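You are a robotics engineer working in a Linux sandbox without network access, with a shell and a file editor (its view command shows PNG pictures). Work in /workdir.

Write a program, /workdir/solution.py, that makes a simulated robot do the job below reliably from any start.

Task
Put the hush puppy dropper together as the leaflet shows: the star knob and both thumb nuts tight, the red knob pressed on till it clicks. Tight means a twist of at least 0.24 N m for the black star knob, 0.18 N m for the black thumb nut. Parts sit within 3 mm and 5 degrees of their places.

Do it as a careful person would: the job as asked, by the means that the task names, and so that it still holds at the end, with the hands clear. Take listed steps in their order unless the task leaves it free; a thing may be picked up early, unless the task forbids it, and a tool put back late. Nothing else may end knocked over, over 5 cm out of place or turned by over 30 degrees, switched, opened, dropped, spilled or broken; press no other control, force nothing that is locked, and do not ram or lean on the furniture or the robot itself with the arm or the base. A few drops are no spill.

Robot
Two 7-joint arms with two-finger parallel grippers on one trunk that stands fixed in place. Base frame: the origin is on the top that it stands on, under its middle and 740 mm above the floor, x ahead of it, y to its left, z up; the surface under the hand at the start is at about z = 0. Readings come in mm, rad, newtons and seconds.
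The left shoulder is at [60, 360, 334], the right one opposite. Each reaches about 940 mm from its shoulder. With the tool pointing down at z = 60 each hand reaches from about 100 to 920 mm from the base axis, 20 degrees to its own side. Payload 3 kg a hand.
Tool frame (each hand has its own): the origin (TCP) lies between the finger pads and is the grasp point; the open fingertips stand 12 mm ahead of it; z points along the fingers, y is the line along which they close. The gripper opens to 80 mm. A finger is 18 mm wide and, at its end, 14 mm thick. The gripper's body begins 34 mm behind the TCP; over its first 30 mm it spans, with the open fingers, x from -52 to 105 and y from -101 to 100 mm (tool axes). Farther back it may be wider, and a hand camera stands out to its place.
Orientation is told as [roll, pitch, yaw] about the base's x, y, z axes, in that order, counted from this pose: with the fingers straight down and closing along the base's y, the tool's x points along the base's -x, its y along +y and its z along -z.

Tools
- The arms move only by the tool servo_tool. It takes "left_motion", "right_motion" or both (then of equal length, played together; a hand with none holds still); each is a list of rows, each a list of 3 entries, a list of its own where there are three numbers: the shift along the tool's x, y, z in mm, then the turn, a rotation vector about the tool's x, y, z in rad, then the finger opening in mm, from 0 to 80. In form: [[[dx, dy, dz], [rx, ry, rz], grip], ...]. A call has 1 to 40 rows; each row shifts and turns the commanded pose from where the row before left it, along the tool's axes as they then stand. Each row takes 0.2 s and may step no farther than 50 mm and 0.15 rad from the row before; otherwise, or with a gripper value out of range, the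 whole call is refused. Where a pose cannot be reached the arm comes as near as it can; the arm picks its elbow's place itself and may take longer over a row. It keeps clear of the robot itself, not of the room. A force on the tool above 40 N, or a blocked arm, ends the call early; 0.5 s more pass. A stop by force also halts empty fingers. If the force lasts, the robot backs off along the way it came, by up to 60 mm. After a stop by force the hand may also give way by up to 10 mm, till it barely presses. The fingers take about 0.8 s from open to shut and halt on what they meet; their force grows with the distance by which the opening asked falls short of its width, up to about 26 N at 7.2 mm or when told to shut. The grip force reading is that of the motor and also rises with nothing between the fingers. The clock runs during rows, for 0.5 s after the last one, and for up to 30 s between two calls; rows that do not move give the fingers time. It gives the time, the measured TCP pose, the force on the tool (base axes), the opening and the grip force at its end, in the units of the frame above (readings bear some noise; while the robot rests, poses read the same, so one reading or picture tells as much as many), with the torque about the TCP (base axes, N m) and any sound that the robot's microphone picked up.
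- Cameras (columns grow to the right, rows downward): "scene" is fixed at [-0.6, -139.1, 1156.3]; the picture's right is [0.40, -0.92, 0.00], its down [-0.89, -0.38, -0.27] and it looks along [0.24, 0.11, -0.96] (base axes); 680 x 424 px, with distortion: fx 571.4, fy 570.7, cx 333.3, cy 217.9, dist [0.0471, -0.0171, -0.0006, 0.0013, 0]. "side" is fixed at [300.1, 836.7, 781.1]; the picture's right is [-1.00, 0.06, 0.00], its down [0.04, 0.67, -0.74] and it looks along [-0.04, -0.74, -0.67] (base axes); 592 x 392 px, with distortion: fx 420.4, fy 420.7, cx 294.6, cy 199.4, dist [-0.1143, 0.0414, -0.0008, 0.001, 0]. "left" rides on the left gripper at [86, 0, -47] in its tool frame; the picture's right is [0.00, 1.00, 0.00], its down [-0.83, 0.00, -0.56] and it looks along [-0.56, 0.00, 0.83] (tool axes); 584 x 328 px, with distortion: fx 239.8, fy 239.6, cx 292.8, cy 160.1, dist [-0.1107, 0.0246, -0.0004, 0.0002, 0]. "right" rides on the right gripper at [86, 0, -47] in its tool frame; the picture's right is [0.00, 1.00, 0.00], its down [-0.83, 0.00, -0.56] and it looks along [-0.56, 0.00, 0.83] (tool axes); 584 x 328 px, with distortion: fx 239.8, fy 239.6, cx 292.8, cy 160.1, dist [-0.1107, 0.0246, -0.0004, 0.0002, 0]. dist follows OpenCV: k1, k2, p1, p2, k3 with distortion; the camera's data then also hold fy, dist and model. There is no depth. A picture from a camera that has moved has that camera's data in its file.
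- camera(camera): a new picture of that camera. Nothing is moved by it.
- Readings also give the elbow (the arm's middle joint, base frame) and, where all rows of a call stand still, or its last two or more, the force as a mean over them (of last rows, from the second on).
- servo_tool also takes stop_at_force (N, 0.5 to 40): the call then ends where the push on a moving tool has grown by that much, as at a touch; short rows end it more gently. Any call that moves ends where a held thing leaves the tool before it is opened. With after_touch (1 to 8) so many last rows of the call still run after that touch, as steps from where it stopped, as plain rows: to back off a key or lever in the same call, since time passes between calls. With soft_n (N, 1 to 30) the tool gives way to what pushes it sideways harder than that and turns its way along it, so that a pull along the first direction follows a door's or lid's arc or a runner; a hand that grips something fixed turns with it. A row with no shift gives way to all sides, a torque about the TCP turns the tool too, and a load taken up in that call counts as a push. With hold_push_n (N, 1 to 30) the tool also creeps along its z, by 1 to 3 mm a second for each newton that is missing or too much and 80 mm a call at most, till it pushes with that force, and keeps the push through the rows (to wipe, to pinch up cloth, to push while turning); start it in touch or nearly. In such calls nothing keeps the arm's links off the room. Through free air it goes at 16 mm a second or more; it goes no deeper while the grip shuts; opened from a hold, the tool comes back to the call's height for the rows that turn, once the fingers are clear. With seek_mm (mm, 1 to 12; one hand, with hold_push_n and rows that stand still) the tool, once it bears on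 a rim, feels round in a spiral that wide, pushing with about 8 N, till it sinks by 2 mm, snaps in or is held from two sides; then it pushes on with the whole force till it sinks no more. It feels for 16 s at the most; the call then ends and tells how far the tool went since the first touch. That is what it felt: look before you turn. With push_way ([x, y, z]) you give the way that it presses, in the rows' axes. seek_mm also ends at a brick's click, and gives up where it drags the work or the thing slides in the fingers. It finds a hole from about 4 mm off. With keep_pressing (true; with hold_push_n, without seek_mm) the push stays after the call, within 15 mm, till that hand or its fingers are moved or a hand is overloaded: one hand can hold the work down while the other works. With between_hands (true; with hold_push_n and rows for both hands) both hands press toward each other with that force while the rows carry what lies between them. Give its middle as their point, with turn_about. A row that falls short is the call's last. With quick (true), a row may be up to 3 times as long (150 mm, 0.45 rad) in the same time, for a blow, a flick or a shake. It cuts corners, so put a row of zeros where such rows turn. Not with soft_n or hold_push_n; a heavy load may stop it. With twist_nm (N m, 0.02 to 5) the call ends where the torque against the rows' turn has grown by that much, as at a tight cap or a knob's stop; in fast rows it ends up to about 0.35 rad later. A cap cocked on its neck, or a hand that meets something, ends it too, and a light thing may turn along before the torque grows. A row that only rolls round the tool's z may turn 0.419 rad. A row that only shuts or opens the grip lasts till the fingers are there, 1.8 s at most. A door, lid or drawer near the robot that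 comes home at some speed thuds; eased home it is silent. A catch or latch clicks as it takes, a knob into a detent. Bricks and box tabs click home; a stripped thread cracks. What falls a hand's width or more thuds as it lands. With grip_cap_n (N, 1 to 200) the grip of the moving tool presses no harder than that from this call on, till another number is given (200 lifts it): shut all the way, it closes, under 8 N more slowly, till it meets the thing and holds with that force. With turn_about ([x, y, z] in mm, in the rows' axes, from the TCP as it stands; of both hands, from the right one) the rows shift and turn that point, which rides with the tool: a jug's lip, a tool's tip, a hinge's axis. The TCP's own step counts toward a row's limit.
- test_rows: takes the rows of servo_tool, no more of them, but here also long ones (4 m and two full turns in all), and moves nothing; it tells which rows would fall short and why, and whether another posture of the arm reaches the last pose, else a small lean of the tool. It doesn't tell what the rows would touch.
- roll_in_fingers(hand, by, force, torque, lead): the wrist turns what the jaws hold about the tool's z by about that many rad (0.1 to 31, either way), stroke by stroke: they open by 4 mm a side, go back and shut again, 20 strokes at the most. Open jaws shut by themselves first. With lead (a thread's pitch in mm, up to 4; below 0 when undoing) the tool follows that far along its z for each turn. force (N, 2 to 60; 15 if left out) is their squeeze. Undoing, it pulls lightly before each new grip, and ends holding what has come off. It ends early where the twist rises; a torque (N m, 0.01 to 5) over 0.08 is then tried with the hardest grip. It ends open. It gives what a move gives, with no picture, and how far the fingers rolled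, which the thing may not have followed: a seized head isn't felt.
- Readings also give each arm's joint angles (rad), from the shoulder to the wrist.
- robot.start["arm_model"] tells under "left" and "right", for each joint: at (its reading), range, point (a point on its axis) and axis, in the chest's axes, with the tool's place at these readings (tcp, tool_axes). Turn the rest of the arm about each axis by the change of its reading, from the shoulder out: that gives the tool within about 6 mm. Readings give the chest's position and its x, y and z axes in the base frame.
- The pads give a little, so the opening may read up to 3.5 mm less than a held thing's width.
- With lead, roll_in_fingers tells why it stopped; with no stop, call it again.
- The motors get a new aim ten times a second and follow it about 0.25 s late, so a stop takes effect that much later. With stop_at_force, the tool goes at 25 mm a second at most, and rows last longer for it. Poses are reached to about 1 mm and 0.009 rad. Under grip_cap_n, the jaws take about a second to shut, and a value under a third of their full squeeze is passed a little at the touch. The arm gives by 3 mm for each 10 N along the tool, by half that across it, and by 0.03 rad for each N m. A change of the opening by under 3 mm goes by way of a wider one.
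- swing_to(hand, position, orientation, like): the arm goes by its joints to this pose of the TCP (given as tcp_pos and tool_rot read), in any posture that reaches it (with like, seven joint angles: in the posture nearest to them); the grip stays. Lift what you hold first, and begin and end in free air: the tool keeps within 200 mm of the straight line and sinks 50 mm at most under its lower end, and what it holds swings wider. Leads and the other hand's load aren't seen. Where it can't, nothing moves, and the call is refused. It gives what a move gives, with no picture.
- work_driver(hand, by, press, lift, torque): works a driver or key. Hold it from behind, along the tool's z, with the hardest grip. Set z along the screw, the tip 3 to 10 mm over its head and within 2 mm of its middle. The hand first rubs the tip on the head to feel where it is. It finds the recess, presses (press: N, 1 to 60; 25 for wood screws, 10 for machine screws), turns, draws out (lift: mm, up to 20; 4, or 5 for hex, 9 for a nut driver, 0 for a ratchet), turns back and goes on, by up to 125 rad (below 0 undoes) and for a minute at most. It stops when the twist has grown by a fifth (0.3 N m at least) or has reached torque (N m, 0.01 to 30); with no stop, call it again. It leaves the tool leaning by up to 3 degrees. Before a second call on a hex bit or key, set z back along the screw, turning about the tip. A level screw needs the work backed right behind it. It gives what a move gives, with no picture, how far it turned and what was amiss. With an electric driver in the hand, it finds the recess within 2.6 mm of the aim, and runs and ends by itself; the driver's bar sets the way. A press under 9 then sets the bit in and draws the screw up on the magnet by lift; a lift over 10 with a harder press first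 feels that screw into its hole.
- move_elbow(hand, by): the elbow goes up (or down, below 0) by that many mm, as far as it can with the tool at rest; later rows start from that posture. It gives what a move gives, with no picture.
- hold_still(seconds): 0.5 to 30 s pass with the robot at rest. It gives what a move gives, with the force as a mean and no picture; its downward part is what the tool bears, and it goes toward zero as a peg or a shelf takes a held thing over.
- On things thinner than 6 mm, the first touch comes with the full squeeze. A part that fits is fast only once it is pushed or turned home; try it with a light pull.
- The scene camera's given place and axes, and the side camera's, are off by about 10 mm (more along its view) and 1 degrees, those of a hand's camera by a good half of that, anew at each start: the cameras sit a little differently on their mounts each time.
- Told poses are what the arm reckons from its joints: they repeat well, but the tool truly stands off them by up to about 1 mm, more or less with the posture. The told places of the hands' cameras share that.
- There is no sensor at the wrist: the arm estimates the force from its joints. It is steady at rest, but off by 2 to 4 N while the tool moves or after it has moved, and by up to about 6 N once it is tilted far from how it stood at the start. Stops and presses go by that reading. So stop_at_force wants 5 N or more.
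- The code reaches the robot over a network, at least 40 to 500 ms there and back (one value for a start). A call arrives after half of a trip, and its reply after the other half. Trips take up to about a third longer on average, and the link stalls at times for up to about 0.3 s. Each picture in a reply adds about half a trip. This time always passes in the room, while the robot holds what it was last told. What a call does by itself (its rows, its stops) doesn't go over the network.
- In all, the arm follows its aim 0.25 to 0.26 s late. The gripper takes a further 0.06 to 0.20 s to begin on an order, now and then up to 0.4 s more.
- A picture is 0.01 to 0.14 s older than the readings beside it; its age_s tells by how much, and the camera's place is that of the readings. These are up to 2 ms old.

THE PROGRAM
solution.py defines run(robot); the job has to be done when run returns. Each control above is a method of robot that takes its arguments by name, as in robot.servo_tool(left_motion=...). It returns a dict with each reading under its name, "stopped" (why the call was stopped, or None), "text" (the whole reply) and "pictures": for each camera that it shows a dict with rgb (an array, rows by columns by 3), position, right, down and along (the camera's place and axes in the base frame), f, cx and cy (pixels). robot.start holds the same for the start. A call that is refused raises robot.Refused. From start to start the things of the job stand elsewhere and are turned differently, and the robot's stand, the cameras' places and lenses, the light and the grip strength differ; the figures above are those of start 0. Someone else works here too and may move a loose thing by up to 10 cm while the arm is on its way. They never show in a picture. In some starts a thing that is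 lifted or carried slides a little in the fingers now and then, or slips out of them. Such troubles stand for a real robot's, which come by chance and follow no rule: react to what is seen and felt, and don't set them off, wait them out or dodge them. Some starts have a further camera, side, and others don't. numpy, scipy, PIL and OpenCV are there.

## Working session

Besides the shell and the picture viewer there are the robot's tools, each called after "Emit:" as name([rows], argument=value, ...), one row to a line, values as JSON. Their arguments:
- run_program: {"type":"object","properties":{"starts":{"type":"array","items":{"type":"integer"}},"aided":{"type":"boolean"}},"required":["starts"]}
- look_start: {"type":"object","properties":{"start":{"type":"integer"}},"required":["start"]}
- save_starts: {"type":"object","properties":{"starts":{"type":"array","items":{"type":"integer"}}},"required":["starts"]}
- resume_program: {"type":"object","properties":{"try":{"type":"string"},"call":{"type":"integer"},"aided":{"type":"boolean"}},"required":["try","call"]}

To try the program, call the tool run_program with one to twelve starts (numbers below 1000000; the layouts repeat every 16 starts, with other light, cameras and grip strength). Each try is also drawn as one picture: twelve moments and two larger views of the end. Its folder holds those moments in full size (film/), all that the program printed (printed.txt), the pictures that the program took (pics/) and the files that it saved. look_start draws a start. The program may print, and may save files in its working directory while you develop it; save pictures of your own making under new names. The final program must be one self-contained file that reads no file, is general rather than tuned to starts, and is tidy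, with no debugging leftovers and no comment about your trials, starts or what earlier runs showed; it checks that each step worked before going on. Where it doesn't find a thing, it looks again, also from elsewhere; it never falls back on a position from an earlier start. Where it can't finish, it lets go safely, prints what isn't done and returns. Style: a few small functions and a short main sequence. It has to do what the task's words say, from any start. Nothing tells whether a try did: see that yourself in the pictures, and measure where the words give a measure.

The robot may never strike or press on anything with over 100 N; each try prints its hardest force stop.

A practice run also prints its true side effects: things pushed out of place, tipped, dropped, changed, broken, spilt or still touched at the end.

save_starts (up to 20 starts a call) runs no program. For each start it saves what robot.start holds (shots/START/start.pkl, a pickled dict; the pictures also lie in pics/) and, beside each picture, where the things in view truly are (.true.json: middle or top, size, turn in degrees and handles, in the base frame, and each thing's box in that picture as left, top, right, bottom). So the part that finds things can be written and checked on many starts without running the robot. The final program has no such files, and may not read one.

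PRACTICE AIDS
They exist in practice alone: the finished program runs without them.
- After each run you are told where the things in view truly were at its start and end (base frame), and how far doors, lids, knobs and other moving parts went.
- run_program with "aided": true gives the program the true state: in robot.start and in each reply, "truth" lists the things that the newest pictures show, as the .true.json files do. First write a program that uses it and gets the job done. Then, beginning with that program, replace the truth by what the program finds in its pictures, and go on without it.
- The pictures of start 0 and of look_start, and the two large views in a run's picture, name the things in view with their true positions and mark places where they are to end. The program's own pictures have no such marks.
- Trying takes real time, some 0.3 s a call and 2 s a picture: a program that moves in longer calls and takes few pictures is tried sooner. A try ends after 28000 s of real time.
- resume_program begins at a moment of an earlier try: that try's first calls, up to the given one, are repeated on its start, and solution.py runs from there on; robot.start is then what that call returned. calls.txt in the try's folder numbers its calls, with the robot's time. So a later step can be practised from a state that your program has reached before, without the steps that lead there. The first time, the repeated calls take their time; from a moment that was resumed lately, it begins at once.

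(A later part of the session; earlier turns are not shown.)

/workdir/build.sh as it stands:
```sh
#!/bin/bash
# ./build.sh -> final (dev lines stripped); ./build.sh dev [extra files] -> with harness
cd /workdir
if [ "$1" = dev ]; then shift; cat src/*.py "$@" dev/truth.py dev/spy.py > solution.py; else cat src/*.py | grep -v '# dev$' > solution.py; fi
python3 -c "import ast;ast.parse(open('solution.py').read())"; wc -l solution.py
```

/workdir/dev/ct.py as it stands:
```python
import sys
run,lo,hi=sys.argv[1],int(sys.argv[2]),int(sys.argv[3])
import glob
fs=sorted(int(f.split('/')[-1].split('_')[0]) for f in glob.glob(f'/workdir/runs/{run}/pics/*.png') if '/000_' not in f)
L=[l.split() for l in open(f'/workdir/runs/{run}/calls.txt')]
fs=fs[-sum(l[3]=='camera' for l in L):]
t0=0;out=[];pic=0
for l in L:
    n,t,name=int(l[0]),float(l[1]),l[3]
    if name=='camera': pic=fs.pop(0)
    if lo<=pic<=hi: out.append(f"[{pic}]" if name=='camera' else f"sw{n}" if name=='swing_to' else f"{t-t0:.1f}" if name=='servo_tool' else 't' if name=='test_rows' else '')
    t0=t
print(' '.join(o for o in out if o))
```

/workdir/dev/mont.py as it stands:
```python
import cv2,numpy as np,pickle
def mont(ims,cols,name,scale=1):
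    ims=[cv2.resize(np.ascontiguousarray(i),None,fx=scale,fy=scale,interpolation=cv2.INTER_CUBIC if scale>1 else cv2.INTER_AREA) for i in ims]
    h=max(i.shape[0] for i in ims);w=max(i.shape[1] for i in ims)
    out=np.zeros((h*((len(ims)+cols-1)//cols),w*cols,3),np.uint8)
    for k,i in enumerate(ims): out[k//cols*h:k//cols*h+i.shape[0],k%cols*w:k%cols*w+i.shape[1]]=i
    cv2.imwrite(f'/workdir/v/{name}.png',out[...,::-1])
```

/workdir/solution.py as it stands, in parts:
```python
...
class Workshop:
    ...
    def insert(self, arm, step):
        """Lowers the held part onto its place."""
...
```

```bash
cd /workdir && ./build.sh; cut -c1-190 $(ls -d runs/037*)/log.txt | grep -v "^\[[0-9 ]*\] P " | head -70
```

```text
1932 solution.py
[0 0] ===== 10 thumb nut
[0 0] choose thumb nut left total 7.4 direct fitter right 0.1 tilt 22 world 22 [ 0.  3. 15.]
[2 1326] cruise left 1 0.2 [[340.0, 216.0, 305.0], [323.0, -27.0, 256.0], [154.0, -232.0, 186.0]] [ 0.1  0.  -0.1  0.  -0.  -0.  -1.9]
[21 1349] seen thumb nut 0.81 [-1.34 -0.17 -0.53] at [ 136.8 -260.9   -0.3] lean 0.0 | err [-0.2  0.1 -0.3] tilt 0
[21 1349] choose thumb nut left total 7.7 direct fitter right 0.1 tilt 22 world 22 [ 0.  3. 17.]
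[38 1368] seen thumb nut 0.81 [-0.16 -0.16 -0.02] at [ 136.6 -261.    -0.4] lean 0.0 | err [-0.4 -0.  -0.4] tilt 0
[55 1378] gripped 25.0 39.9 [-0.7  1.5  0.1]
[58 1380] load [-0.31 -0.01 -0.92] [0.01 0.84 0.  ] 0.21 -> 0.49 at [ 137.3 -260.5   50.1] lean 1.3 | err [0.2 1.3 0.1] tilt 1
[58 1380] put down 4.197503054937168 [260. -70.   8.] 1.2074182697257333e-06
[60 1391] cruise left 0 0.0 [[206.0, -187.0, 157.0], [240.0, -117.0, 103.0], [266.0, -80.0, 91.0]] [ 0.1 -0.  -0.1 -0.   0.   0.  -1.7]
[66 1403] load [-0.01 -0.01  0.01] [0.   0.03 0.  ] 0.47 -> 0.49 at [260.2 -70.1  57.8] lean 0.2 | err [ 1.2 -1.1  0.8] tilt 1
[68 1407] STOP servo_tool stopped in row 10 (left hand): the force on the tool changed by as much as was asked; the commanded pose now lies on the row's line, as far along as t
[70 1411] choose thumb nut right total 0.7 direct fitter right 0.1 tilt 0 world 0 [ 0.  0. 14.]
[72 1420] cruise left 5 0.3 [[281.0, -107.0, 186.0], [446.0, 526.0, 300.0], [290.0, 660.0, 390.0]] [-0.9  0.1  0.9  0.   0.3 -0.   2.8]
[77 1435] cruise right 0 0.4 [[341.0, -385.0, 390.0], [327.0, -134.0, 187.0], [260.0, -70.0, 187.0]] [ 0.4  0.  -0.5  0.  -0.3 -0.   0.5]
[96 1456] seen thumb nut 0.79 [-1.08  0.98  0.1 ] at [258.7 -69.2   7.6] lean 0.0 | err [-0.3 -0.2 -0.4] tilt 0
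[101 1464] gripped 26.0 40.1 [-0.5  1.2  1. ]
[104 1467] load [-0.04  0.   -0.33] [ 0.    1.42 -0.  ] 0.73 -> 0.79 at [259.1 -69.3  57.4] lean 1.4 | err [ 0.2 -0.2 -0.6] tilt 0
[106 1468] cruise right 0 0.0 [[259.0, -69.0, 83.0], [329.0, 52.0, 274.0], [340.0, 78.0, 280.0]] [-0.  -0.   0.   0.   0.  -0.  -2.2]
[121 1488] load [-0.01 -0.   -0.02] [ 0.   -0.06  0.  ] 0.82 -> 0.84 at [339.8  78.9 260.4] lean 0.1 | err [-0.2 -0.1 -0.6] tilt 2
[121 1488]   adjust stand 11 [ 2.66 -0.84 -0.  ] 0.65 at [340.1 146.8  -0. ] lean 0.0 | err [ 0.1 -0.5 -0.5] tilt 0
[121 1488]   adjust stand 11 [ 0.03  0.13 -0.45] 0.66 at [339.9 146.9  -0.5] lean 0.0 | err [-0.2 -0.5 -1. ] tilt 0
[121 1488]   adjust hopper 1 [-0.05 -0.11 -0.  ] 0.72 at [339.8 146.8 116.5] lean 0.0 | err [-0.2 -0.2  0. ] tilt 0
[124 1494] STOP servo_tool stopped in row 7 (right hand): the force on the tool changed by as much as was asked; the commanded pose now lies on the row's line, as far along as t
[124 1494] felt [0.24 0.17 6.21] [0.2 0.7 0.6]
[124 1494] felt [0.24 0.17 6.21] [0.2 0.7 0.6]
[137 1506]   adjust stand 11 [-0.48  0.2  -0.  ] 0.69 at [339.7 147.1  -0. ] lean 0.0 | err [-0.3 -0.1 -0.5] tilt 0
[137 1506]   adjust stand 11 [-0.07  0.18 -0.38] 0.70 at [339.6 147.3  -0.4] lean 0.0 | err [-0.4  0.  -0.9] tilt 0
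[137 1506]   adjust hopper 1 [-0.11 -0.04 -0.  ] 0.77 at [339.4 147.1 116.6] lean 0.0 | err [-0.6  0.1  0.1] tilt 0
[137 1506] seated thumb nut [ 0.48 -0.14  6.02] 0.84 at [337.4  78.1 212.6] lean 0.0 | err [ 0.4  0.1 -0.4] tilt 0
[139 1510] cruise right 0 0.1 [[339.0, 77.0, 307.0], [337.0, 78.0, 305.0], [337.0, 78.0, 279.0]] [ 0.1  0.  -0.1  0.  -0.  -0.  -0.9]
[193 1612] STOP servo_tool stopped in row 3 (right hand): the torque grew by the amount asked; the commanded pose is now the measured one
[198 1618] STOP servo_tool stopped in row 3 (right hand): the torque grew by the amount asked; the commanded pose is now the measured one
[203 1623] STOP servo_tool stopped in row 3 (right hand): the torque grew by the amount asked; the commanded pose is now the measured one
[216 1635]   adjust stand 12 [-0.61  0.95 -0.  ] 0.64 at [339.5 148.2  -0. ] lean 0.0 | err [-0.6  0.7 -0.5] tilt 0
[216 1635]   adjust stand 12 [-0.08 -0.01 -0.04] 0.64 at [339.5 148.2  -0. ] lean 0.0 | err [-0.6  0.7 -0.5] tilt 0
[216 1635]   adjust hopper 1 [ 0.1  -0.05 -0.01] 0.78 at [339.4 148.  116.9] lean 0.0 | err [-0.6  0.   0.4] tilt 0
[216 1635] seated thumb nut [ 0.74  0.18 -0.19] 0.75 at [336.9  79.3 206.8] lean 0.0 | err [-0.1  0.3 -0.2] tilt 0
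[216 1635] ===== 11 red knob
[218 1638] cruise right 2 0.3 [[336.0, 79.0, 305.0], [339.0, 148.0, 290.0], [339.0, 148.0, 290.0]] [ 0.6 -0.  -0.6  0.   0.1 -0.   2.2]
[232 1657]   adjust stand 1 [ 0.19 -1.43 -0.  ] 0.65 at [339.6 145.8  -0. ] lean 0.0 | err [-0.4 -1.  -0.5] tilt 0
[232 1657]   adjust arm 9 [-0.1   0.04 -0.  ] 0.69 at [339.5 148.2  88. ] lean 0.0 | err [-0.  -1.1 -0. ] tilt 0
[232 1657]   adjust hopper 1 [ 0.13 -0.16 -0.  ] 0.77 at [339.6 147.9 116.9] lean 0.0 | err [-0.4 -0.1  0.4] tilt 0
[232 1657] Q offset -2.1 | arm -1.0 nozzle -2.4 hopper -1.4 yaw -1.0 bridge -2.4
[250 1679]   adjust stand 1 [-0.37  0.02 -0.  ] 0.67 at [339.2 145.7  -0. ] lean 0.0 | err [-0.8 -1.  -0.5] tilt 0
[250 1679]   adjust arm 9 [ 0.01  0.4  -0.  ] 0.70 at [339.6 146.6  88. ] lean 0.0 | err [ 0.1 -0.9 -0. ] tilt 0
[250 1679]   adjust hopper 1 [ 0.02 -0.06 -0.  ] 0.76 at [339.7 146.2 116.9] lean 0.0 | err [-0.3  0.2  0.4] tilt 0
[250 1679] Q offset -0.4 | arm -1.0 nozzle -0.4 hopper 0.6 yaw 0.0 bridge -0.4
[250 1679] choose red knob left total 1.1 direct fitter right 0.0 tilt 0 world 0 [ 0.  0. 22.]
[252 1686] cruise right 4 0.3 [[339.0, 145.0, 289.0], [339.0, 145.0, 289.0], [340.0, -385.0, 390.0]] [-0.6  0.   0.7 -0.  -0.1  0.   0.5]
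[257 1696] cruise left 0 0.4 [[290.0, 660.0, 390.0], [498.0, 11.0, 240.0], [277.0, -204.0, 187.0]] [ 1.1 -0.1 -1.1  0.   0.3 -0.  -1.6]
[276 1720] seen red knob 0.76 [-0.04 -0.88 -0.6 ] at [ 277.2 -205.3    8.2] lean 0.0 | err [-0.8 -0.3 -0.2] tilt 0
[281 1728] gripped 31.1 40.2 [-1.2 -0.3 -0.1]
[284 1731] load [-0.52  0.03 -0.93] [-0.01 10.72  0.01] 0.46 -> 0.70 at [ 279.6 -202.9   59.1] lean 10.7 | err [0.6 0.3 1.4] tilt 0
[286 1733] cruise left 0 0.0 [[278.0, -205.0, 91.0], [363.0, 59.0, 278.0], [341.0, 146.0, 294.0]] [-0.2  0.   0.2 -0.   0.1  0.  -1.5]
[300 1751] load [-0.15  0.17  0.  ] [-0.01  2.13  0.01] 0.63 -> 0.70 at [340.9 147.4 273.6] lean 2.2 | err [ 0.2 -0.4  1.2] tilt 10
[300 1751]   adjust stand 12 [ 0.13  0.27 -0.  ] 0.67 at [339.3 146.   -0. ] lean 0.0 | err [-0.7 -0.7 -0.5] tilt 0
[300 1751]   adjust stand 12 [-0.22  0.01 -0.21] 0.68 at [339.2 146.   -0.2] lean 0.0 | err [-0.8 -0.7 -0.7] tilt 0
[300 1751]   adjust bridge 1 [-0.    0.08 -0.03] 0.79 at [339.6 146.9 196.8] lean 0.0 | err [-0.4 -0.1 -0.2] tilt 0
[303 1756] STOP servo_tool stopped in row 4 (left hand): the force on the tool changed by as much as was asked; the commanded pose now lies on the row's line, as far along as th
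[303 1756] felt [ 0.33 -0.27 12.94] [-1.4 -0.2  0.7]
[304 1761] STOP servo_tool stopped in row 5 (left hand): it sank and bears again, or is held from two sides; the commanded pose is now the measured one
[304 1761] felt [ 1.83 -1.77  1.44] [ 0.6 -0.8  1.7]
[317 1772]   adjust stand 12 [ 0.48 -0.07 -0.  ] 0.69 at [339.1 145.9  -0. ] lean 0.0 | err [-0.9 -0.5 -0.5] tilt 0
[317 1772]   adjust stand 12 [-0.21  0.06 -0.31] 0.69 at [338.9 146.   -0.3] lean 0.0 | err [-1.1 -0.5 -0.8] tilt 0
[317 1772]   adjust bridge 1 [ 0.03  0.05 -0.04] 0.77 at [339.3 147.  196.6] lean 0.0 | err [-0.7 -0.  -0.4] tilt 0
[317 1772] seated red knob [0.55 0.17 1.07] 0.70 at [339.9 147.1 221.7] lean 0.0 | err [-0.1  0.1  0.3] tilt 0
[319 1776] cruise left 0 0.1 [[359.0, 140.0, 320.0], [345.0, 146.0, 316.0], [340.0, 147.0, 316.0]] [-0.   0.   0.  -0.   0.   0.   1.2]
[325 1790] STOP servo_tool stopped in row 8 (left hand): the force on the tool changed by as much as was asked; the commanded pose now lies on the row's line, as far along as th
[325 1790] NOTE heard snap
```

```bash
cd /workdir && ./build.sh && diff dev/old/solution_031.py solution.py; grep -nE "open\(|imwrite|pickle|truth|# dev" solution.py; awk 'length>120' solution.py | wc -l; cp solution.py dev/old/solution_038.py; cp -r src dev/old/src_038
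```

```text
1932 solution.py
704a705
> 
1123c1124
< STAND_OFF = 80
---
> STAND_OFF, SMALL = 80, 36
1339c1340
<         if cheapest(plans).cost > AWKWARD and part.shape.radius < 36:
---
>         if cheapest(plans).cost > AWKWARD and part.shape.radius < SMALL:
1344c1345
<         """The tool pose for a plan's grasp, leant a little aside if the robot's own body is in the way."""
---
>         """The tool pose for a plan's grasp, shifted and leant a little aside if the robot's own body is in the way."""
1346,1350c1347,1356
<         tools = turn(np.outer((0, 1, -1, 2, -2, 3, -3), 0.013 * tool[:3, 1]), tool[:3, 3] - 200 * Z) @ tool
<         free = self.room.crowding(tools, plan.hold.width, plan.hold.opening, part) < BLOCKED
<         for option in (tool, *tools[1:][free[1:]]):
<             if plan.arm.can_follow(option):
<                 return option
---
>         if plan.arm.can_follow(tool):
>             return tool
>         # Any farther aside, the edges of the pads would squeeze a round part away.
>         asides = np.array(list(product(np.linspace(0.25, 1, 4) * (7.5 + plan.hold.width / 12), (0, 0.02, 0.04))))
>         asides = np.vstack([asides, -asides])
>         tools = shift(asides[:, :1] * np.cross(tool[:3, 1], Z)) @ tool @ turn(asides[:, 1:] * Y)
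>         costs = self.room.crowding(tools, plan.hold.width, plan.hold.opening, part) + abs(asides) @ (0.2, 10)
>         for index in np.argsort(costs)[:(costs < BLOCKED).sum()]:
>             if plan.arm.can_follow(tools[index]):
>                 return tools[index]
1793c1799,1800
<         if not plan.direct:
---
>         by_its_edge = part.shape.radius < SMALL and abs(arm.load.pose @ plan.grasp)[0, 3] > 6
>         if by_its_edge or not plan.direct:
0
```

Emit:
run_program(starts=[176,177,178,183,185,186,187,188,190,203])

```text
start 176: the program ran to its end; ended at 2017 s after 1170 calls; force stops 0; side effects: none; picture: runs/038_start176/film.png
truly, at the start (base frame, mm): dropper stand middle [303.0, 36.0, 59.0], turned -86.0 degrees; white drip cup middle [392.0, -373.0, 13.0], turned 107.0 degrees; hopper arm middle [162.0, 221.0, 30.0], turned 103.0 degrees; white nozzle middle [158.0, 84.0, 28.0], turned -17.0 degrees; red sealing ring middle [310.0, -180.0, 19.0], turned -90.0 degrees; batter hopper middle [314.0, 395.0, 60.0], turned -160.0 degrees; valve plunger middle [395.0, -100.0, 72.0], turned -90.0 degrees; valve spring middle [293.0, -77.0, 24.0], turned 102.0 degrees; teal bridge middle [260.0, -185.0, 21.0], turned -90.0 degrees; black star knob middle [309.0, -259.0, 22.0], turned -107.0 degrees; black thumb nut middle [88.0, 94.0, 7.0], turned -156.0 degrees; black thumb nut middle [369.0, -197.0, 15.0], turned 98.0 degrees; red lift knob middle [84.0, -188.0, 19.0], turned -142.0 degrees; dropper leaflet middle [567.0, -206.0, 133.0], turned -89.0 degrees; blue napkin middle [430.0, -542.0, 25.0], its own corners [[424.0, -580.0, 5.0], [496.0, -597.0, 11.0], [482.0, -582.0, 34.0], [400.0, -482.0, 5.0]], 23%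 lying open
truly, at the end (base frame, mm): dropper stand middle [303.0, 36.0, 59.0], turned -86.0 degrees; white drip cup middle [268.0, 34.0, 29.0], turned -176.0 degrees; hopper arm middle [317.0, 37.0, 110.0], turned -87.0 degrees; white nozzle middle [268.0, 35.0, 98.0], turned -87.0 degrees; red sealing ring middle [267.0, 35.0, 114.0], turned 39.0 degrees; batter hopper middle [267.0, 35.0, 168.0], turned 92.0 degrees; valve plunger middle [268.0, 35.0, 168.0], turned -162.0 degrees; valve spring middle [267.0, 36.0, 180.0], turned 146.0 degrees; teal bridge middle [268.0, 35.0, 202.0], turned -88.0 degrees; black star knob middle [373.0, 41.0, 118.0], turned 75.0 degrees; black thumb nut middle [265.0, 104.0, 214.0], turned 107.0 degrees; black thumb nut middle [270.0, -34.0, 214.0], turned 5.0 degrees; red lift knob middle [268.0, 35.0, 239.0], turned 152.0 degrees; yellow t-shirt middle [261.0, 658.0, 41.0], its own corners (two of the hem, then the upper outer ends) [[180.0, 670.0, 6.0], [265.0, 685.0, 5.0], [282.0, 558.0, 5.0], [207.0, 734.0, 6.0]], the middle of its top edge [344.0, 589.0, 6.0], 16% lying open; blue laundry basket middle [350.0, 650.0, 35.0], turned -90.0 degrees; green t-shirt middle [451.0, 635.0, 42.0], its own corners (two of the hem, then the upper outer ends) [[478.0, 591.0, 5.0], [441.0, 630.0, 5.0], [478.0, 746.0, 5.0], [485.0, 665.0, 5.0]], the middle of its top edge [463.0, 658.0, 75.0], 16% lying open
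The dropper is assembled.

start 177: the program ran to its end; ended at 1851 s after 1325 calls; force stops 0; side effects: none; picture: runs/038_start177/film.png
truly, at the start (base frame, mm): dropper stand middle [380.0, 215.0, 59.0], turned -90.0 degrees; white drip cup middle [435.0, -115.0, 21.0], turned -90.0 degrees; hopper arm middle [254.0, 387.0, 30.0], turned -98.0 degrees; white nozzle middle [247.0, 86.0, 36.0], turned 138.0 degrees; red sealing ring middle [360.0, -30.0, 19.0], turned -90.0 degrees; batter hopper middle [284.0, 622.0, 45.0], turned -5.0 degrees; valve plunger middle [445.0, 50.0, 72.0], turned -90.0 degrees; valve spring middle [414.0, -236.0, 16.0], turned -62.0 degrees; teal bridge middle [310.0, -35.0, 21.0], turned -90.0 degrees; black star knob middle [210.0, 171.0, 14.0], turned 152.0 degrees; black thumb nut middle [226.0, -220.0, 7.0], turned -117.0 degrees; black thumb nut middle [364.0, -167.0, 11.0], turned -16.0 degrees; red lift knob middle [173.0, -137.0, 19.0], turned -164.0 degrees; dropper leaflet middle [609.0, -62.0, 133.0], turned -91.0 degrees; yellow parts board middle [357.0, 452.0, 4.0], turned -82.0 degrees; yellow peg board middle [350.0, -35.0, 14.0], turned -90.0 degrees
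truly, at the end (base frame, mm): dropper stand middle [380.0, 215.0, 59.0], turned -90.0 degrees; white drip cup middle [345.0, 215.0, 29.0], turned -31.0 degrees; hopper arm middle [395.0, 216.0, 110.0], turned -90.0 degrees; white nozzle middle [345.0, 215.0, 98.0], turned -146.0 degrees; red sealing ring middle [345.0, 216.0, 115.0], turned -30.0 degrees; batter hopper middle [346.0, 215.0, 168.0], turned 90.0 degrees; valve plunger middle [346.0, 215.0, 168.0], turned -107.0 degrees; valve spring middle [346.0, 216.0, 180.0], turned -159.0 degrees; teal bridge middle [345.0, 216.0, 202.0], turned -90.0 degrees; black star knob middle [450.0, 215.0, 118.0], turned 145.0 degrees; black thumb nut middle [347.0, 146.0, 214.0], turned 102.0 degrees; black thumb nut middle [346.0, 284.0, 214.0], turned 168.0 degrees; red lift knob middle [346.0, 215.0, 239.0], turned 109.0 degrees; red napkin middle [296.0, -390.0, 26.0], its own corners [[309.0, -397.0, 14.0], [371.0, -443.0, 14.0], [275.0, -378.0, 43.0], [189.0, -328.0, 1.0]], 30% lying open; yellow t-shirt middle [312.0, 809.0, 41.0], its own corners (two of the hem, then the upper outer ends) [[231.0, 822.0, 6.0], [316.0, 836.0, 5.0], [332.0, 709.0, 5.0], [257.0, 887.0, 6.0]], the middle of its top edge [395.0, 741.0, 6.0], 16% lying open; white linen tray middle [400.0, -412.0, 13.0], turned 0.0 degrees
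Setback with the bridge: the bridge slipped out of the fingers
The dropper is assembled.

start 178: the program ran to its end; ended at 1691 s after 1213 calls; force stops 0; side effects: none; picture: runs/038_start178/film.png
truly, at the start (base frame, mm): dropper stand middle [353.0, 197.0, 59.0], turned -92.0 degrees; white drip cup middle [100.0, 21.0, 13.0], turned -44.0 degrees; hopper arm middle [350.0, 353.0, 30.0], turned 77.0 degrees; white nozzle middle [242.0, -128.0, 36.0], turned 171.0 degrees; red sealing ring middle [360.0, -30.0, 19.0], turned -90.0 degrees; batter hopper middle [380.0, 556.0, 60.0], turned -27.0 degrees; valve plunger middle [445.0, 50.0, 72.0], turned -90.0 degrees; valve spring middle [399.0, -130.0, 24.0], turned -115.0 degrees; teal bridge middle [310.0, -35.0, 21.0], turned -90.0 degrees; black star knob middle [302.0, -224.0, 14.0], turned -174.0 degrees; black thumb nut middle [184.0, 156.0, 7.0], turned 52.0 degrees; black thumb nut middle [234.0, -214.0, 7.0], turned -111.0 degrees; red lift knob middle [462.0, -241.0, 19.0], turned 105.0 degrees; dropper leaflet middle [609.0, -48.0, 133.0], turned -87.0 degrees; blue napkin middle [480.0, -392.0, 25.0], its own corners [[474.0, -430.0, 5.0], [546.0, -447.0, 11.0], [532.0, -431.0, 34.0], [450.0, -332.0, 5.0]], 23% lying open; white linen tray middle [400.0, -412.0, 13.0], turned 0.0 degrees
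truly, at the end (base frame, mm): dropper stand middle [354.0, 197.0, 59.0], turned -92.0 degrees; white drip cup middle [319.0, 198.0, 29.0], turned 132.0 degrees; hopper arm middle [368.0, 196.0, 110.0], turned -91.0 degrees; white nozzle middle [319.0, 198.0, 98.0], turned 107.0 degrees; red sealing ring middle [318.0, 198.0, 115.0], turned -125.0 degrees; batter hopper middle [319.0, 197.0, 169.0], turned -92.0 degrees; valve plunger middle [318.0, 198.0, 168.0], turned -108.0 degrees; valve spring middle [318.0, 199.0, 180.0], turned -146.0 degrees; teal bridge middle [318.0, 198.0, 202.0], turned -93.0 degrees; black star knob middle [424.0, 195.0, 118.0], turned -104.0 degrees; black thumb nut middle [316.0, 128.0, 214.0], turned 134.0 degrees; black thumb nut middle [322.0, 266.0, 214.0], turned 144.0 degrees; red lift knob middle [318.0, 198.0, 239.0], turned -47.0 degrees; red napkin middle [296.0, -389.0, 26.0], its own corners [[309.0, -397.0, 14.0], [371.0, -443.0, 14.0], [275.0, -377.0, 43.0], [189.0, -328.0, 1.0]], 30% lying open; yellow t-shirt middle [311.0, 808.0, 41.0], its own corners (two of the hem, then the upper outer ends) [[230.0, 820.0, 6.0], [315.0, 835.0, 5.0], [332.0, 708.0, 5.0], [257.0, 884.0, 6.0]], the middle of its top edge [394.0, 740.0, 6.0], 16% lying open; white linen tray middle [400.0, -412.0, 13.0], turned 0.0 degrees
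The dropper is assembled.

start 183: the program ran to its end; ended at 1848 s after 1202 calls; force stops 0; side effects: none; picture: runs/038_start183/film.png
truly, at the start (base frame, mm): dropper stand middle [314.0, 201.0, 59.0], turned 68.0 degrees; white drip cup middle [196.0, 2.0, 17.0], turned -2.0 degrees; hopper arm middle [309.0, 375.0, 30.0], turned -90.0 degrees; white nozzle middle [451.0, -58.0, 36.0], turned 31.0 degrees; red sealing ring middle [360.0, -30.0, 19.0], turned -90.0 degrees; batter hopper middle [408.0, 538.0, 60.0], turned -93.0 degrees; valve plunger middle [445.0, 50.0, 72.0], turned -90.0 degrees; valve spring middle [361.0, -81.0, 24.0], turned -164.0 degrees; teal bridge middle [310.0, -35.0, 21.0], turned -90.0 degrees; black star knob middle [163.0, 124.0, 14.0], turned -154.0 degrees; black thumb nut middle [379.0, -198.0, 7.0], turned -120.0 degrees; black thumb nut middle [276.0, -214.0, 7.0], turned -29.0 degrees; red lift knob middle [180.0, -211.0, 19.0], turned 152.0 degrees; dropper leaflet middle [613.0, -13.0, 133.0], turned -93.0 degrees; yellow parts board middle [350.0, 435.0, 4.0], turned -90.0 degrees; yellow peg board middle [350.0, -35.0, 14.0], turned -90.0 degrees
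truly, at the end (base frame, mm): dropper stand middle [313.0, 200.0, 59.0], turned 69.0 degrees; white drip cup middle [345.0, 188.0, 29.0], turned 25.0 degrees; hopper arm middle [300.0, 204.0, 110.0], turned 68.0 degrees; white nozzle middle [345.0, 186.0, 98.0], turned 17.0 degrees; red sealing ring middle [344.0, 187.0, 114.0], turned -73.0 degrees; batter hopper middle [346.0, 187.0, 168.0], turned -111.0 degrees; valve plunger middle [345.0, 187.0, 168.0], turned -134.0 degrees; valve spring middle [346.0, 186.0, 180.0], turned -92.0 degrees; teal bridge middle [345.0, 187.0, 202.0], turned -111.0 degrees; black star knob middle [247.0, 225.0, 118.0], turned -128.0 degrees; black thumb nut middle [320.0, 123.0, 214.0], turned -56.0 degrees; black thumb nut middle [371.0, 251.0, 214.0], turned -115.0 degrees; red lift knob middle [345.0, 187.0, 239.0], turned 102.0 degrees; red napkin middle [296.0, -390.0, 26.0], its own corners [[309.0, -397.0, 14.0], [371.0, -443.0, 14.0], [275.0, -378.0, 43.0], [189.0, -328.0, 1.0]], 30% lying open; yellow t-shirt middle [311.0, 808.0, 41.0], its own corners (two of the hem, then the upper outer ends) [[231.0, 820.0, 6.0], [315.0, 835.0, 5.0], [332.0, 707.0, 5.0], [257.0, 884.0, 6.0]], the middle of its top edge [394.0, 739.0, 6.0], 16% lying open; white linen tray middle [400.0, -412.0, 13.0], turned 0.0 degrees
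The dropper is assembled.

start 185: the program ran to its end; ended at 3846 s after 2279 calls; force stops 0; side effects: none; picture: runs/038_start185/film.png
truly, at the start (base frame, mm): dropper stand middle [386.0, 208.0, 59.0], turned -91.0 degrees; white drip cup middle [422.0, -103.0, 21.0], turned -178.0 degrees; hopper arm middle [408.0, 368.0, 30.0], turned 77.0 degrees; white nozzle middle [463.0, -208.0, 28.0], turned 65.0 degrees; red sealing ring middle [360.0, -30.0, 19.0], turned -90.0 degrees; batter hopper middle [284.0, 618.0, 46.0], turned 179.0 degrees; valve plunger middle [445.0, 50.0, 72.0], turned -90.0 degrees; valve spring middle [190.0, -207.0, 16.0], turned 86.0 degrees; teal bridge middle [310.0, -35.0, 21.0], turned -90.0 degrees; black star knob middle [243.0, 245.0, 14.0], turned -128.0 degrees; black thumb nut middle [187.0, 303.0, 7.0], turned -90.0 degrees; black thumb nut middle [200.0, 132.0, 7.0], turned -154.0 degrees; red lift knob middle [248.0, -231.0, 19.0], turned 109.0 degrees; dropper leaflet middle [615.0, -44.0, 133.0], turned -90.0 degrees; blue napkin middle [480.0, -393.0, 25.0], its own corners [[474.0, -431.0, 5.0], [546.0, -448.0, 11.0], [532.0, -432.0, 34.0], [450.0, -332.0, 5.0]], 23% lying open; yellow parts board middle [377.0, 437.0, 4.0], turned -87.0 degrees
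truly, at the end (base frame, mm): dropper stand middle [386.0, 208.0, 59.0], turned -91.0 degrees; white drip cup middle [352.0, 210.0, 29.0], turned -51.0 degrees; hopper arm middle [400.0, 209.0, 110.0], turned -91.0 degrees; white nozzle middle [351.0, 210.0, 98.0], turned 179.0 degrees; red sealing ring middle [352.0, 210.0, 115.0], turned -135.0 degrees; batter hopper middle [273.0, 231.0, 51.0], turned -102.0 degrees; valve plunger middle [445.0, 50.0, 72.0], turned -90.0 degrees; valve spring middle [190.0, -207.0, 16.0], turned 86.0 degrees; teal bridge middle [310.0, -35.0, 21.0], turned -90.0 degrees; black star knob middle [456.0, 208.0, 118.0], turned -166.0 degrees; black thumb nut middle [155.0, -4.0, 7.0], turned 101.0 degrees; black thumb nut middle [200.0, 132.0, 7.0], turned -154.0 degrees; red lift knob middle [248.0, -231.0, 19.0], turned 109.0 degrees; red napkin middle [296.0, -390.0, 26.0], its own corners [[309.0, -397.0, 14.0], [371.0, -443.0, 14.0], [275.0, -378.0, 43.0], [189.0, -328.0, 1.0]], 30% lying open; yellow t-shirt middle [311.0, 809.0, 40.0], its own corners (two of the hem, then the upper outer ends) [[230.0, 822.0, 6.0], [315.0, 836.0, 5.0], [331.0, 709.0, 5.0], [257.0, 887.0, 6.0]], the middle of its top edge [394.0, 741.0, 6.0], 16% lying open; white linen tray middle [400.0, -412.0, 13.0], turned 0.0 degrees
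Setback with the hopper: the thumb nut slipped out of the fingers
Setback with the hopper: the fingers met something on their way to the hopper
Setback with the hopper: the hopper does not sit right
Setback with the hopper: the hopper is not to be seen
Setback with the hopper: the hopper is not to be seen
Setback with the hopper: the hopper is not to be seen
Setback with the hopper: the hopper is not to be seen
Setback with the hopper: the hopper is not to be seen
Setback with the hopper: the hopper is not to be seen
Setback with the hopper: the hopper is not to be seen
Setback with the hopper: the hopper is not to be seen
Setback with the hopper: the hopper is not to be seen
Setback with the hopper: the hopper is not to be seen
Setback with the hopper: the hopper is not to be seen
Setback with the hopper: the hopper is not to be seen
Setback with the hopper: the hopper is not to be seen
Setback with the hopper: the hopper is not to be seen
Stopped, as the hopper could not be fitted. Not done: hopper, plunger, spring, bridge, thumb nut, thumb nut, red knob.

start 186: the program ran to its end; ended at 1637 s after 1165 calls; force stops 0; side effects: none; picture: runs/038_start186/film.png
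truly, at the start (base frame, mm): dropper stand middle [354.0, 209.0, 59.0], turned -91.0 degrees; white drip cup middle [182.0, -57.0, 13.0], turned 88.0 degrees; hopper arm middle [125.0, 196.0, 22.0], turned 118.0 degrees; white nozzle middle [110.0, -115.0, 28.0], turned -179.0 degrees; red sealing ring middle [360.0, -30.0, 19.0], turned -90.0 degrees; batter hopper middle [346.0, 438.0, 60.0], turned 52.0 degrees; valve plunger middle [445.0, 50.0, 72.0], turned -90.0 degrees; valve spring middle [252.0, 26.0, 24.0], turned 113.0 degrees; teal bridge middle [310.0, -35.0, 21.0], turned -90.0 degrees; black star knob middle [145.0, 13.0, 14.0], turned 49.0 degrees; black thumb nut middle [310.0, 80.0, 15.0], turned -105.0 degrees; black thumb nut middle [261.0, -132.0, 15.0], turned 26.0 degrees; red lift knob middle [378.0, -238.0, 19.0], turned 24.0 degrees; dropper leaflet middle [618.0, -66.0, 133.0], turned -91.0 degrees; blue napkin middle [480.0, -393.0, 25.0], its own corners [[474.0, -431.0, 5.0], [546.0, -448.0, 11.0], [532.0, -432.0, 34.0], [450.0, -332.0, 5.0]], 23% lying open
truly, at the end (base frame, mm): dropper stand middle [354.0, 209.0, 59.0], turned -91.0 degrees; white drip cup middle [319.0, 210.0, 29.0], turned -112.0 degrees; hopper arm middle [368.0, 209.0, 110.0], turned -91.0 degrees; white nozzle middle [319.0, 210.0, 98.0], turned 134.0 degrees; red sealing ring middle [319.0, 210.0, 115.0], turned -83.0 degrees; batter hopper middle [319.0, 211.0, 169.0], turned 89.0 degrees; valve plunger middle [319.0, 210.0, 168.0], turned -111.0 degrees; valve spring middle [319.0, 210.0, 180.0], turned -167.0 degrees; teal bridge middle [320.0, 211.0, 202.0], turned -91.0 degrees; black star knob middle [424.0, 208.0, 118.0], turned -102.0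 degrees; black thumb nut middle [321.0, 280.0, 214.0], turned -73.0 degrees; black thumb nut middle [318.0, 142.0, 214.0], turned -47.0 degrees; red lift knob middle [319.0, 210.0, 239.0], turned -82.0 degrees; red napkin middle [296.0, -390.0, 26.0], its own corners [[309.0, -397.0, 14.0], [371.0, -443.0, 14.0], [275.0, -378.0, 43.0], [189.0, -328.0, 1.0]], 30% lying open; yellow t-shirt middle [311.0, 808.0, 41.0], its own corners (two of the hem, then the upper outer ends) [[231.0, 820.0, 6.0], [315.0, 835.0, 5.0], [332.0, 707.0, 5.0], [257.0, 884.0, 6.0]], the middle of its top edge [394.0, 739.0, 6.0], 16% lying open; white linen tray middle [400.0, -412.0, 13.0], turned 0.0 degrees
The dropper is assembled.

start 187: the program ran to its end; ended at 1793 s after 1275 calls; force stops 0; side effects: none; picture: runs/038_start187/film.png
truly, at the start (base frame, mm): dropper stand middle [374.0, 145.0, 59.0], turned -91.0 degrees; white drip cup middle [226.0, 32.0, 21.0], turned 167.0 degrees; hopper arm middle [259.0, 311.0, 30.0], turned -94.0 degrees; white nozzle middle [128.0, -179.0, 28.0], turned 107.0 degrees; red sealing ring middle [360.0, -80.0, 19.0], turned -90.0 degrees; batter hopper middle [453.0, 319.0, 60.0], turned 87.0 degrees; valve plunger middle [445.0, 0.0, 72.0], turned -90.0 degrees; valve spring middle [95.0, 27.0, 16.0], turned 0.0 degrees; teal bridge middle [310.0, -85.0, 21.0], turned -90.0 degrees; black star knob middle [421.0, -72.0, 22.0], turned 10.0 degrees; black thumb nut middle [346.0, -278.0, 7.0], turned -175.0 degrees; black thumb nut middle [137.0, -261.0, 7.0], turned 137.0 degrees; red lift knob middle [277.0, -205.0, 27.0], turned 96.0 degrees; dropper leaflet middle [608.0, -72.0, 133.0], turned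 -92.0 degrees; blue napkin middle [480.0, -443.0, 25.0], its own corners [[474.0, -481.0, 5.0], [546.0, -498.0, 11.0], [532.0, -482.0, 34.0], [450.0, -382.0, 5.0]], 23% lying open; white linen tray middle [400.0, -462.0, 13.0], turned 0.0 degrees
truly, at the end (base frame, mm): dropper stand middle [375.0, 145.0, 59.0], turned -91.0 degrees; white drip cup middle [340.0, 146.0, 29.0], turned -76.0 degrees; hopper arm middle [388.0, 145.0, 110.0], turned -91.0 degrees; white nozzle middle [339.0, 145.0, 98.0], turned 10.0 degrees; red sealing ring middle [338.0, 145.0, 114.0], turned -48.0 degrees; batter hopper middle [339.0, 145.0, 168.0], turned 89.0 degrees; valve plunger middle [339.0, 145.0, 168.0], turned -78.0 degrees; valve spring middle [338.0, 146.0, 180.0], turned -18.0 degrees; teal bridge middle [339.0, 144.0, 202.0], turned -91.0 degrees; black star knob middle [445.0, 144.0, 118.0], turned 143.0 degrees; black thumb nut middle [341.0, 214.0, 214.0], turned 54.0 degrees; black thumb nut middle [337.0, 76.0, 214.0], turned 106.0 degrees; red lift knob middle [339.0, 145.0, 239.0], turned 63.0 degrees; yellow t-shirt middle [311.0, 758.0, 41.0], its own corners (two of the hem, then the upper outer ends) [[231.0, 770.0, 6.0], [315.0, 785.0, 5.0], [332.0, 657.0, 5.0], [257.0, 834.0, 6.0]], the middle of its top edge [394.0, 689.0, 6.0], 16% lying open; red napkin middle [296.0, -440.0, 26.0], its own corners [[309.0, -447.0, 14.0], [371.0, -493.0, 14.0], [275.0, -428.0, 43.0], [189.0, -378.0, 1.0]], 30% lying open; blue napkin middle [480.0, -443.0, 25.0], its own corners [[474.0, -481.0, 5.0], [546.0, -498.0, 11.0], [532.0, -482.0, 34.0], [450.0, -382.0, 5.0]], 23% lying open
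Setback with the nozzle: the fingers met something on their way to the nozzle
The dropper is assembled.

start 188: the program ran to its end; ended at 1780 s after 1287 calls; force stops 0; side effects: none; picture: runs/038_start188/film.png
truly, at the start (base frame, mm): dropper stand middle [250.0, -7.0, 59.0], turned -103.0 degrees; white drip cup middle [374.0, -318.0, 21.0], turned -89.0 degrees; hopper arm middle [184.0, 187.0, 29.0], turned -26.0 degrees; white nozzle middle [546.0, 1.0, 28.0], turned -95.0 degrees; red sealing ring middle [360.0, -230.0, 19.0], turned -90.0 degrees; batter hopper middle [408.0, 335.0, 60.0], turned 164.0 degrees; valve plunger middle [445.0, -150.0, 72.0], turned -90.0 degrees; valve spring middle [449.0, 16.0, 16.0], turned 109.0 degrees; teal bridge middle [310.0, -235.0, 21.0], turned -90.0 degrees; black star knob middle [184.0, -135.0, 14.0], turned -12.0 degrees; black thumb nut middle [352.0, -441.0, 7.0], turned 132.0 degrees; black thumb nut middle [444.0, -457.0, 7.0], turned 18.0 degrees; red lift knob middle [262.0, -398.0, 19.0], turned -110.0 degrees; blue napkin middle [480.0, -592.0, 25.0], its own corners [[474.0, -630.0, 5.0], [546.0, -647.0, 11.0], [532.0, -631.0, 34.0], [450.0, -532.0, 5.0]], 23% lying open; white linen tray middle [400.0, -612.0, 13.0], turned 0.0 degrees; red napkin middle [296.0, -589.0, 26.0], its own corners [[309.0, -597.0, 14.0], [372.0, -643.0, 14.0], [275.0, -577.0, 43.0], [189.0, -528.0, 1.0]], 30% lying open
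truly, at the end (base frame, mm): dropper stand middle [250.0, -7.0, 59.0], turned -103.0 degrees; white drip cup middle [215.0, 0.0, 29.0], turned 62.0 degrees; hopper arm middle [264.0, -10.0, 110.0], turned -104.0 degrees; white nozzle middle [217.0, 1.0, 98.0], turned 44.0 degrees; red sealing ring middle [217.0, 2.0, 115.0], turned -44.0 degrees; batter hopper middle [217.0, 1.0, 169.0], turned -104.0 degrees; valve plunger middle [217.0, 1.0, 168.0], turned -105.0 degrees; valve spring middle [216.0, 2.0, 180.0], turned 76.0 degrees; teal bridge middle [217.0, 1.0, 202.0], turned -104.0 degrees; black star knob middle [318.0, -23.0, 118.0], turned -34.0 degrees; black thumb nut middle [200.0, -66.0, 214.0], turned 51.0 degrees; black thumb nut middle [233.0, 68.0, 214.0], turned -133.0 degrees; red lift knob middle [217.0, 1.0, 239.0], turned -106.0 degrees; yellow t-shirt middle [311.0, 608.0, 41.0], its own corners (two of the hem, then the upper outer ends) [[230.0, 620.0, 6.0], [315.0, 635.0, 5.0], [332.0, 508.0, 5.0], [257.0, 684.0, 6.0]], the middle of its top edge [394.0, 540.0, 6.0], 16% lying open; blue laundry basket middle [400.0, 600.0, 35.0], turned -90.0 degrees; green t-shirt middle [501.0, 585.0, 42.0], its own corners (two of the hem, then the upper outer ends) [[528.0, 541.0, 5.0], [491.0, 580.0, 5.0], [528.0, 696.0, 5.0], [535.0, 615.0, 5.0]], the middle of its top edge [513.0, 608.0, 75.0], 16% lying open
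The dropper is assembled.

start 190: the program ran to its end; ended at 3308 s after 2243 calls; force stops 0; side effects: none; picture: runs/038_start190/film.png
truly, at the start (base frame, mm): dropper stand middle [375.0, 203.0, 59.0], turned -101.0 degrees; white drip cup middle [336.0, -185.0, 17.0], turned 73.0 degrees; hopper arm middle [309.0, 375.0, 30.0], turned -90.0 degrees; white nozzle middle [364.0, -107.0, 36.0], turned -178.0 degrees; red sealing ring middle [360.0, -30.0, 19.0], turned -90.0 degrees; batter hopper middle [397.0, 558.0, 60.0], turned 14.0 degrees; valve plunger middle [445.0, 50.0, 72.0], turned -90.0 degrees; valve spring middle [170.0, 82.0, 16.0], turned 98.0 degrees; teal bridge middle [310.0, -35.0, 21.0], turned -90.0 degrees; black star knob middle [228.0, 127.0, 14.0], turned -118.0 degrees; black thumb nut middle [208.0, 274.0, 7.0], turned -146.0 degrees; black thumb nut middle [417.0, -177.0, 7.0], turned 41.0 degrees; red lift knob middle [218.0, -218.0, 19.0], turned 152.0 degrees; dropper leaflet middle [611.0, -48.0, 133.0], turned -89.0 degrees; blue napkin middle [480.0, -393.0, 25.0], its own corners [[474.0, -431.0, 5.0], [546.0, -448.0, 11.0], [532.0, -432.0, 34.0], [450.0, -332.0, 5.0]], 23% lying open; yellow parts board middle [350.0, 435.0, 4.0], turned -90.0 degrees
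truly, at the end (base frame, mm): dropper stand middle [375.0, 203.0, 59.0], turned -101.0 degrees; white drip cup middle [341.0, 211.0, 29.0], turned 154.0 degrees; hopper arm middle [389.0, 202.0, 110.0], turned -102.0 degrees; white nozzle middle [341.0, 211.0, 98.0], turned 167.0 degrees; red sealing ring middle [342.0, 212.0, 115.0], turned 177.0 degrees; batter hopper middle [341.0, 212.0, 169.0], turned 80.0 degrees; valve plunger middle [341.0, 211.0, 168.0], turned -14.0 degrees; valve spring middle [340.0, 210.0, 180.0], turned 76.0 degrees; teal bridge middle [341.0, 211.0, 202.0], turned -101.0 degrees; black star knob middle [444.0, 190.0, 118.0], turned -169.0 degrees; black thumb nut middle [329.0, 144.0, 214.0], turned 172.0 degrees; black thumb nut middle [354.0, 279.0, 214.0], turned 42.0 degrees; red lift knob middle [6.0, -225.0, 15.0], turned 104.0 degrees; red napkin middle [296.0, -390.0, 26.0], its own corners [[309.0, -397.0, 14.0], [371.0, -443.0, 14.0], [275.0, -378.0, 43.0], [189.0, -328.0, 1.0]], 30% lying open; yellow t-shirt middle [311.0, 808.0, 41.0], its own corners (two of the hem, then the upper outer ends) [[231.0, 820.0, 6.0], [315.0, 835.0, 5.0], [332.0, 707.0, 5.0], [257.0, 884.0, 6.0]], the middle of its top edge [394.0, 739.0, 6.0], 16% lying open; white linen tray middle [400.0, -412.0, 13.0], turned 0.0 degrees
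Setback with the arm: the arm is out of reach
Setback with the thumb nut: the thumb nut slipped out of the fingers
Setback with the red knob: the red knob slipped out of the fingers
Setback with the red knob: the red knob is not to be seen
Setback with the red knob: the red knob is not to be seen
Setback with the red knob: the red knob is not to be seen
Setback with the red knob: the red knob is not to be seen
Setback with the red knob: the red knob is not to be seen
Setback with the red knob: the red knob is not to be seen
Setback with the red knob: the red knob is not to be seen
Setback with the red knob: the left arm finds no way
Setback with the red knob: the left arm finds no way
Setback with the red knob: the left arm finds no way
Setback with the red knob: the left arm finds no way
Setback with the red knob: the left arm finds no way
Setback with the red knob: the left arm finds no way
Setback with the red knob: the left arm finds no way
Setback with the red knob: the left arm finds no way
Stopped, as the red knob could not be fitted. Not done: red knob.

start 203: the program ran to its end; ended at 2163 s after 1515 calls; force stops 0; side effects: none; picture: runs/038_start203/film.png
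truly, at the start (base frame, mm): dropper stand middle [374.0, 145.0, 59.0], turned -91.0 degrees; white drip cup middle [226.0, 32.0, 21.0], turned 167.0 degrees; hopper arm middle [259.0, 311.0, 30.0], turned -94.0 degrees; white nozzle middle [128.0, -179.0, 28.0], turned 107.0 degrees; red sealing ring middle [360.0, -80.0, 19.0], turned -90.0 degrees; batter hopper middle [453.0, 319.0, 60.0], turned 87.0 degrees; valve plunger middle [445.0, 0.0, 72.0], turned -90.0 degrees; valve spring middle [95.0, 27.0, 16.0], turned 0.0 degrees; teal bridge middle [310.0, -85.0, 21.0], turned -90.0 degrees; black star knob middle [421.0, -72.0, 22.0], turned 10.0 degrees; black thumb nut middle [346.0, -278.0, 7.0], turned -175.0 degrees; black thumb nut middle [137.0, -261.0, 7.0], turned 137.0 degrees; red lift knob middle [277.0, -205.0, 27.0], turned 96.0 degrees; dropper leaflet middle [608.0, -72.0, 133.0], turned -92.0 degrees; blue napkin middle [480.0, -442.0, 25.0], its own corners [[474.0, -480.0, 5.0], [546.0, -497.0, 11.0], [532.0, -481.0, 34.0], [450.0, -382.0, 5.0]], 23% lying open; yellow parts board middle [345.0, 369.0, 4.0], turned -91.0 degrees
truly, at the end (base frame, mm): dropper stand middle [375.0, 146.0, 59.0], turned -91.0 degrees; white drip cup middle [339.0, 147.0, 29.0], turned -76.0 degrees; hopper arm middle [388.0, 145.0, 110.0], turned -91.0 degrees; white nozzle middle [339.0, 146.0, 98.0], turned 50.0 degrees; red sealing ring middle [339.0, 147.0, 114.0], turned -20.0 degrees; batter hopper middle [340.0, 146.0, 168.0], turned 89.0 degrees; valve plunger middle [339.0, 146.0, 168.0], turned -76.0 degrees; valve spring middle [339.0, 147.0, 180.0], turned -18.0 degrees; teal bridge middle [339.0, 147.0, 202.0], turned -91.0 degrees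; black star knob middle [445.0, 144.0, 118.0], turned 151.0 degrees; black thumb nut middle [340.0, 215.0, 214.0], turned 78.0 degrees; black thumb nut middle [339.0, 77.0, 214.0], turned 95.0 degrees; red lift knob middle [339.0, 146.0, 239.0], turned 63.0 degrees; yellow t-shirt middle [311.0, 758.0, 41.0], its own corners (two of the hem, then the upper outer ends) [[230.0, 770.0, 6.0], [315.0, 785.0, 5.0], [332.0, 658.0, 5.0], [257.0, 834.0, 6.0]], the middle of its top edge [394.0, 690.0, 6.0], 16% lying open; red napkin middle [296.0, -439.0, 26.0], its own corners [[309.0, -447.0, 14.0], [371.0, -493.0, 14.0], [275.0, -427.0, 43.0], [189.0, -378.0, 1.0]], 30% lying open; blue napkin middle [480.0, -442.0, 25.0], its own corners [[474.0, -480.0, 5.0], [546.0, -497.0, 11.0], [532.0, -481.0, 34.0], [450.0, -382.0, 5.0]], 23% lying open
Setback with the nozzle: the nozzle slipped out of the fingers
Setback with the thumb nut: the fingers missed the thumb nut
Setback with the thumb nut: the fingers met something on their way to the thumb nut
Setback with the thumb nut: the fingers met something on their way to the thumb nut
The dropper is assembled.
```

```bash
cd /workdir; for d in runs/038_* runs/037_* runs/030_*; do echo $d $(stat -c %y $d/solution.py $d/pics/000_left.png $d/film.png | cut -c12-19); done; export OMP_NUM_THREADS=1 OPENBLAS_NUM_THREADS=1; python3 dev/ct.py 038_start185 560 900; cat > dev/t114.py <<'E'
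import glob,cv2,sys
sys.path.insert(0,'/workdir/dev')
from mont import mont
run,lo,hi=sys.argv[1],int(sys.argv[2]),int(sys.argv[3])
fs=sorted((int(f.split('/')[-1].split('_')[0]),f) for f in glob.glob(f'/workdir/runs/{run}/pics/*.png')); ims=[]
for n,f in [x for x in fs if lo<=x[0]<=hi][:48]:
    im=cv2.resize(cv2.imread(f)[...,::-1].copy(),(292,164),interpolation=cv2.INTER_AREA); cv2.putText(im,str(n),(3,15),0,.5,(0,255,0),1); ims.append(im)
mont(ims,6,'a')
E
python3 dev/t114.py 038_start185 600 960
```

```text
runs/038_start176 10:39:07 00:00:00 00:00:00
runs/038_start177 10:38:47 00:00:00 00:00:00
runs/038_start178 10:38:47 00:00:00 00:00:00
runs/038_start183 10:38:47 00:00:00 00:00:00
runs/038_start185 10:39:27 00:00:00 00:00:00
runs/038_start186 10:39:24 00:00:00 00:00:00
runs/038_start187 10:39:05 00:00:00 00:00:00
runs/038_start188 10:39:07 00:00:00 00:00:00
runs/038_start190 10:39:27 00:00:00 00:00:00
runs/038_start203 10:38:47 00:00:00 00:00:00
runs/037_start171 10:04:40 00:00:00
runs/030_start99 07:24:01 00:00:00
[562] 1.7 1.0 1.7 1.2 1.9 t 1.4 [571] t 1.1 [575] 1.0 [578] 19.2 t 3.0 sw534 3.3 1.5 t 1.0 [589] 1.2 [592] t 1.4 2.8 1.4 1.1 1.8 [600] 8.5 t 3.0 1.4 2.0 21.2 t 3.0 sw560 3.1 0.9 t 3.0 sw565 3.0 1.9 t 1.0 [622] t 1.4 [626] t 1.2 [630] 1.1 [633] t 0.8 t 1.2 [639] t 1.4 [643] t 1.2 [647] 1.1 [650] t 1.4 2.7 1.0 2.0 4.4 t 3.0 sw608 3.0 1.3 t 1.0 [666] t 1.6 [670] t 1.2 [674] 1.8 [677] t t 1.7 [682] t 2.2 [686] t 1.9 [690] 1.7 [693] t 1.3 2.8 1.3 1.4 1.5 [702] 2.9 t 3.1 sw653 3.0 t 1.0 [711] t 1.2 [715] 1.0 [718] 1.8 1.2 1.9 7.8 2.1 t 1.0 [727] t 2.0 [731] 1.8 [734] 1.8 1.2 1.8 7.3 1.4 2.0 t 1.5 [745] t 1.9 [749] 1.7 [752] 4.0 t 3.0 sw702 3.0 0.8 t 5.4 sw707 3.0 t 0.9 [767] t 1.3 [771] t 1.1 [775] 1.0 [778] 30.8 t 3.0 sw727 5.3 t 2.9 [788] t 3.1 [792] 0.9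 t 3.0 sw740 2.9 [799] 0.9 t 2.9 sw747 3.0 [806] 0.9 t 3.0 sw754 3.0 [813] t 2.6 [817] 0.9 t 3.0 sw765 2.9 [824] 0.9 t 3.0 sw772 3.1 [832] 0.9 t 3.0 sw779 3.0 t 1.8 [841] 1.0 t 3.0 sw788 3.0 [848] 0.9 t 3.0 sw795 3.0 [855] 1.0 t 2.9 sw802 2.9 [862] 0.9 t 3.0 sw809 3.0 [870] t 1.9 [874] 0.9 t 3.0 sw820 3.1 [881] 30.9 t 3.0 sw827 3.0 t 2.6 [890] 0.9 t 3.1 sw836 3.0 [898] 0.9 t 3.0 sw843 3.0stat: cannot statx 'runs/037_start171/pics/000_left.png': No such file or directory
stat: cannot statx 'runs/030_start99/pics/000_left.png': No such file or directory
```

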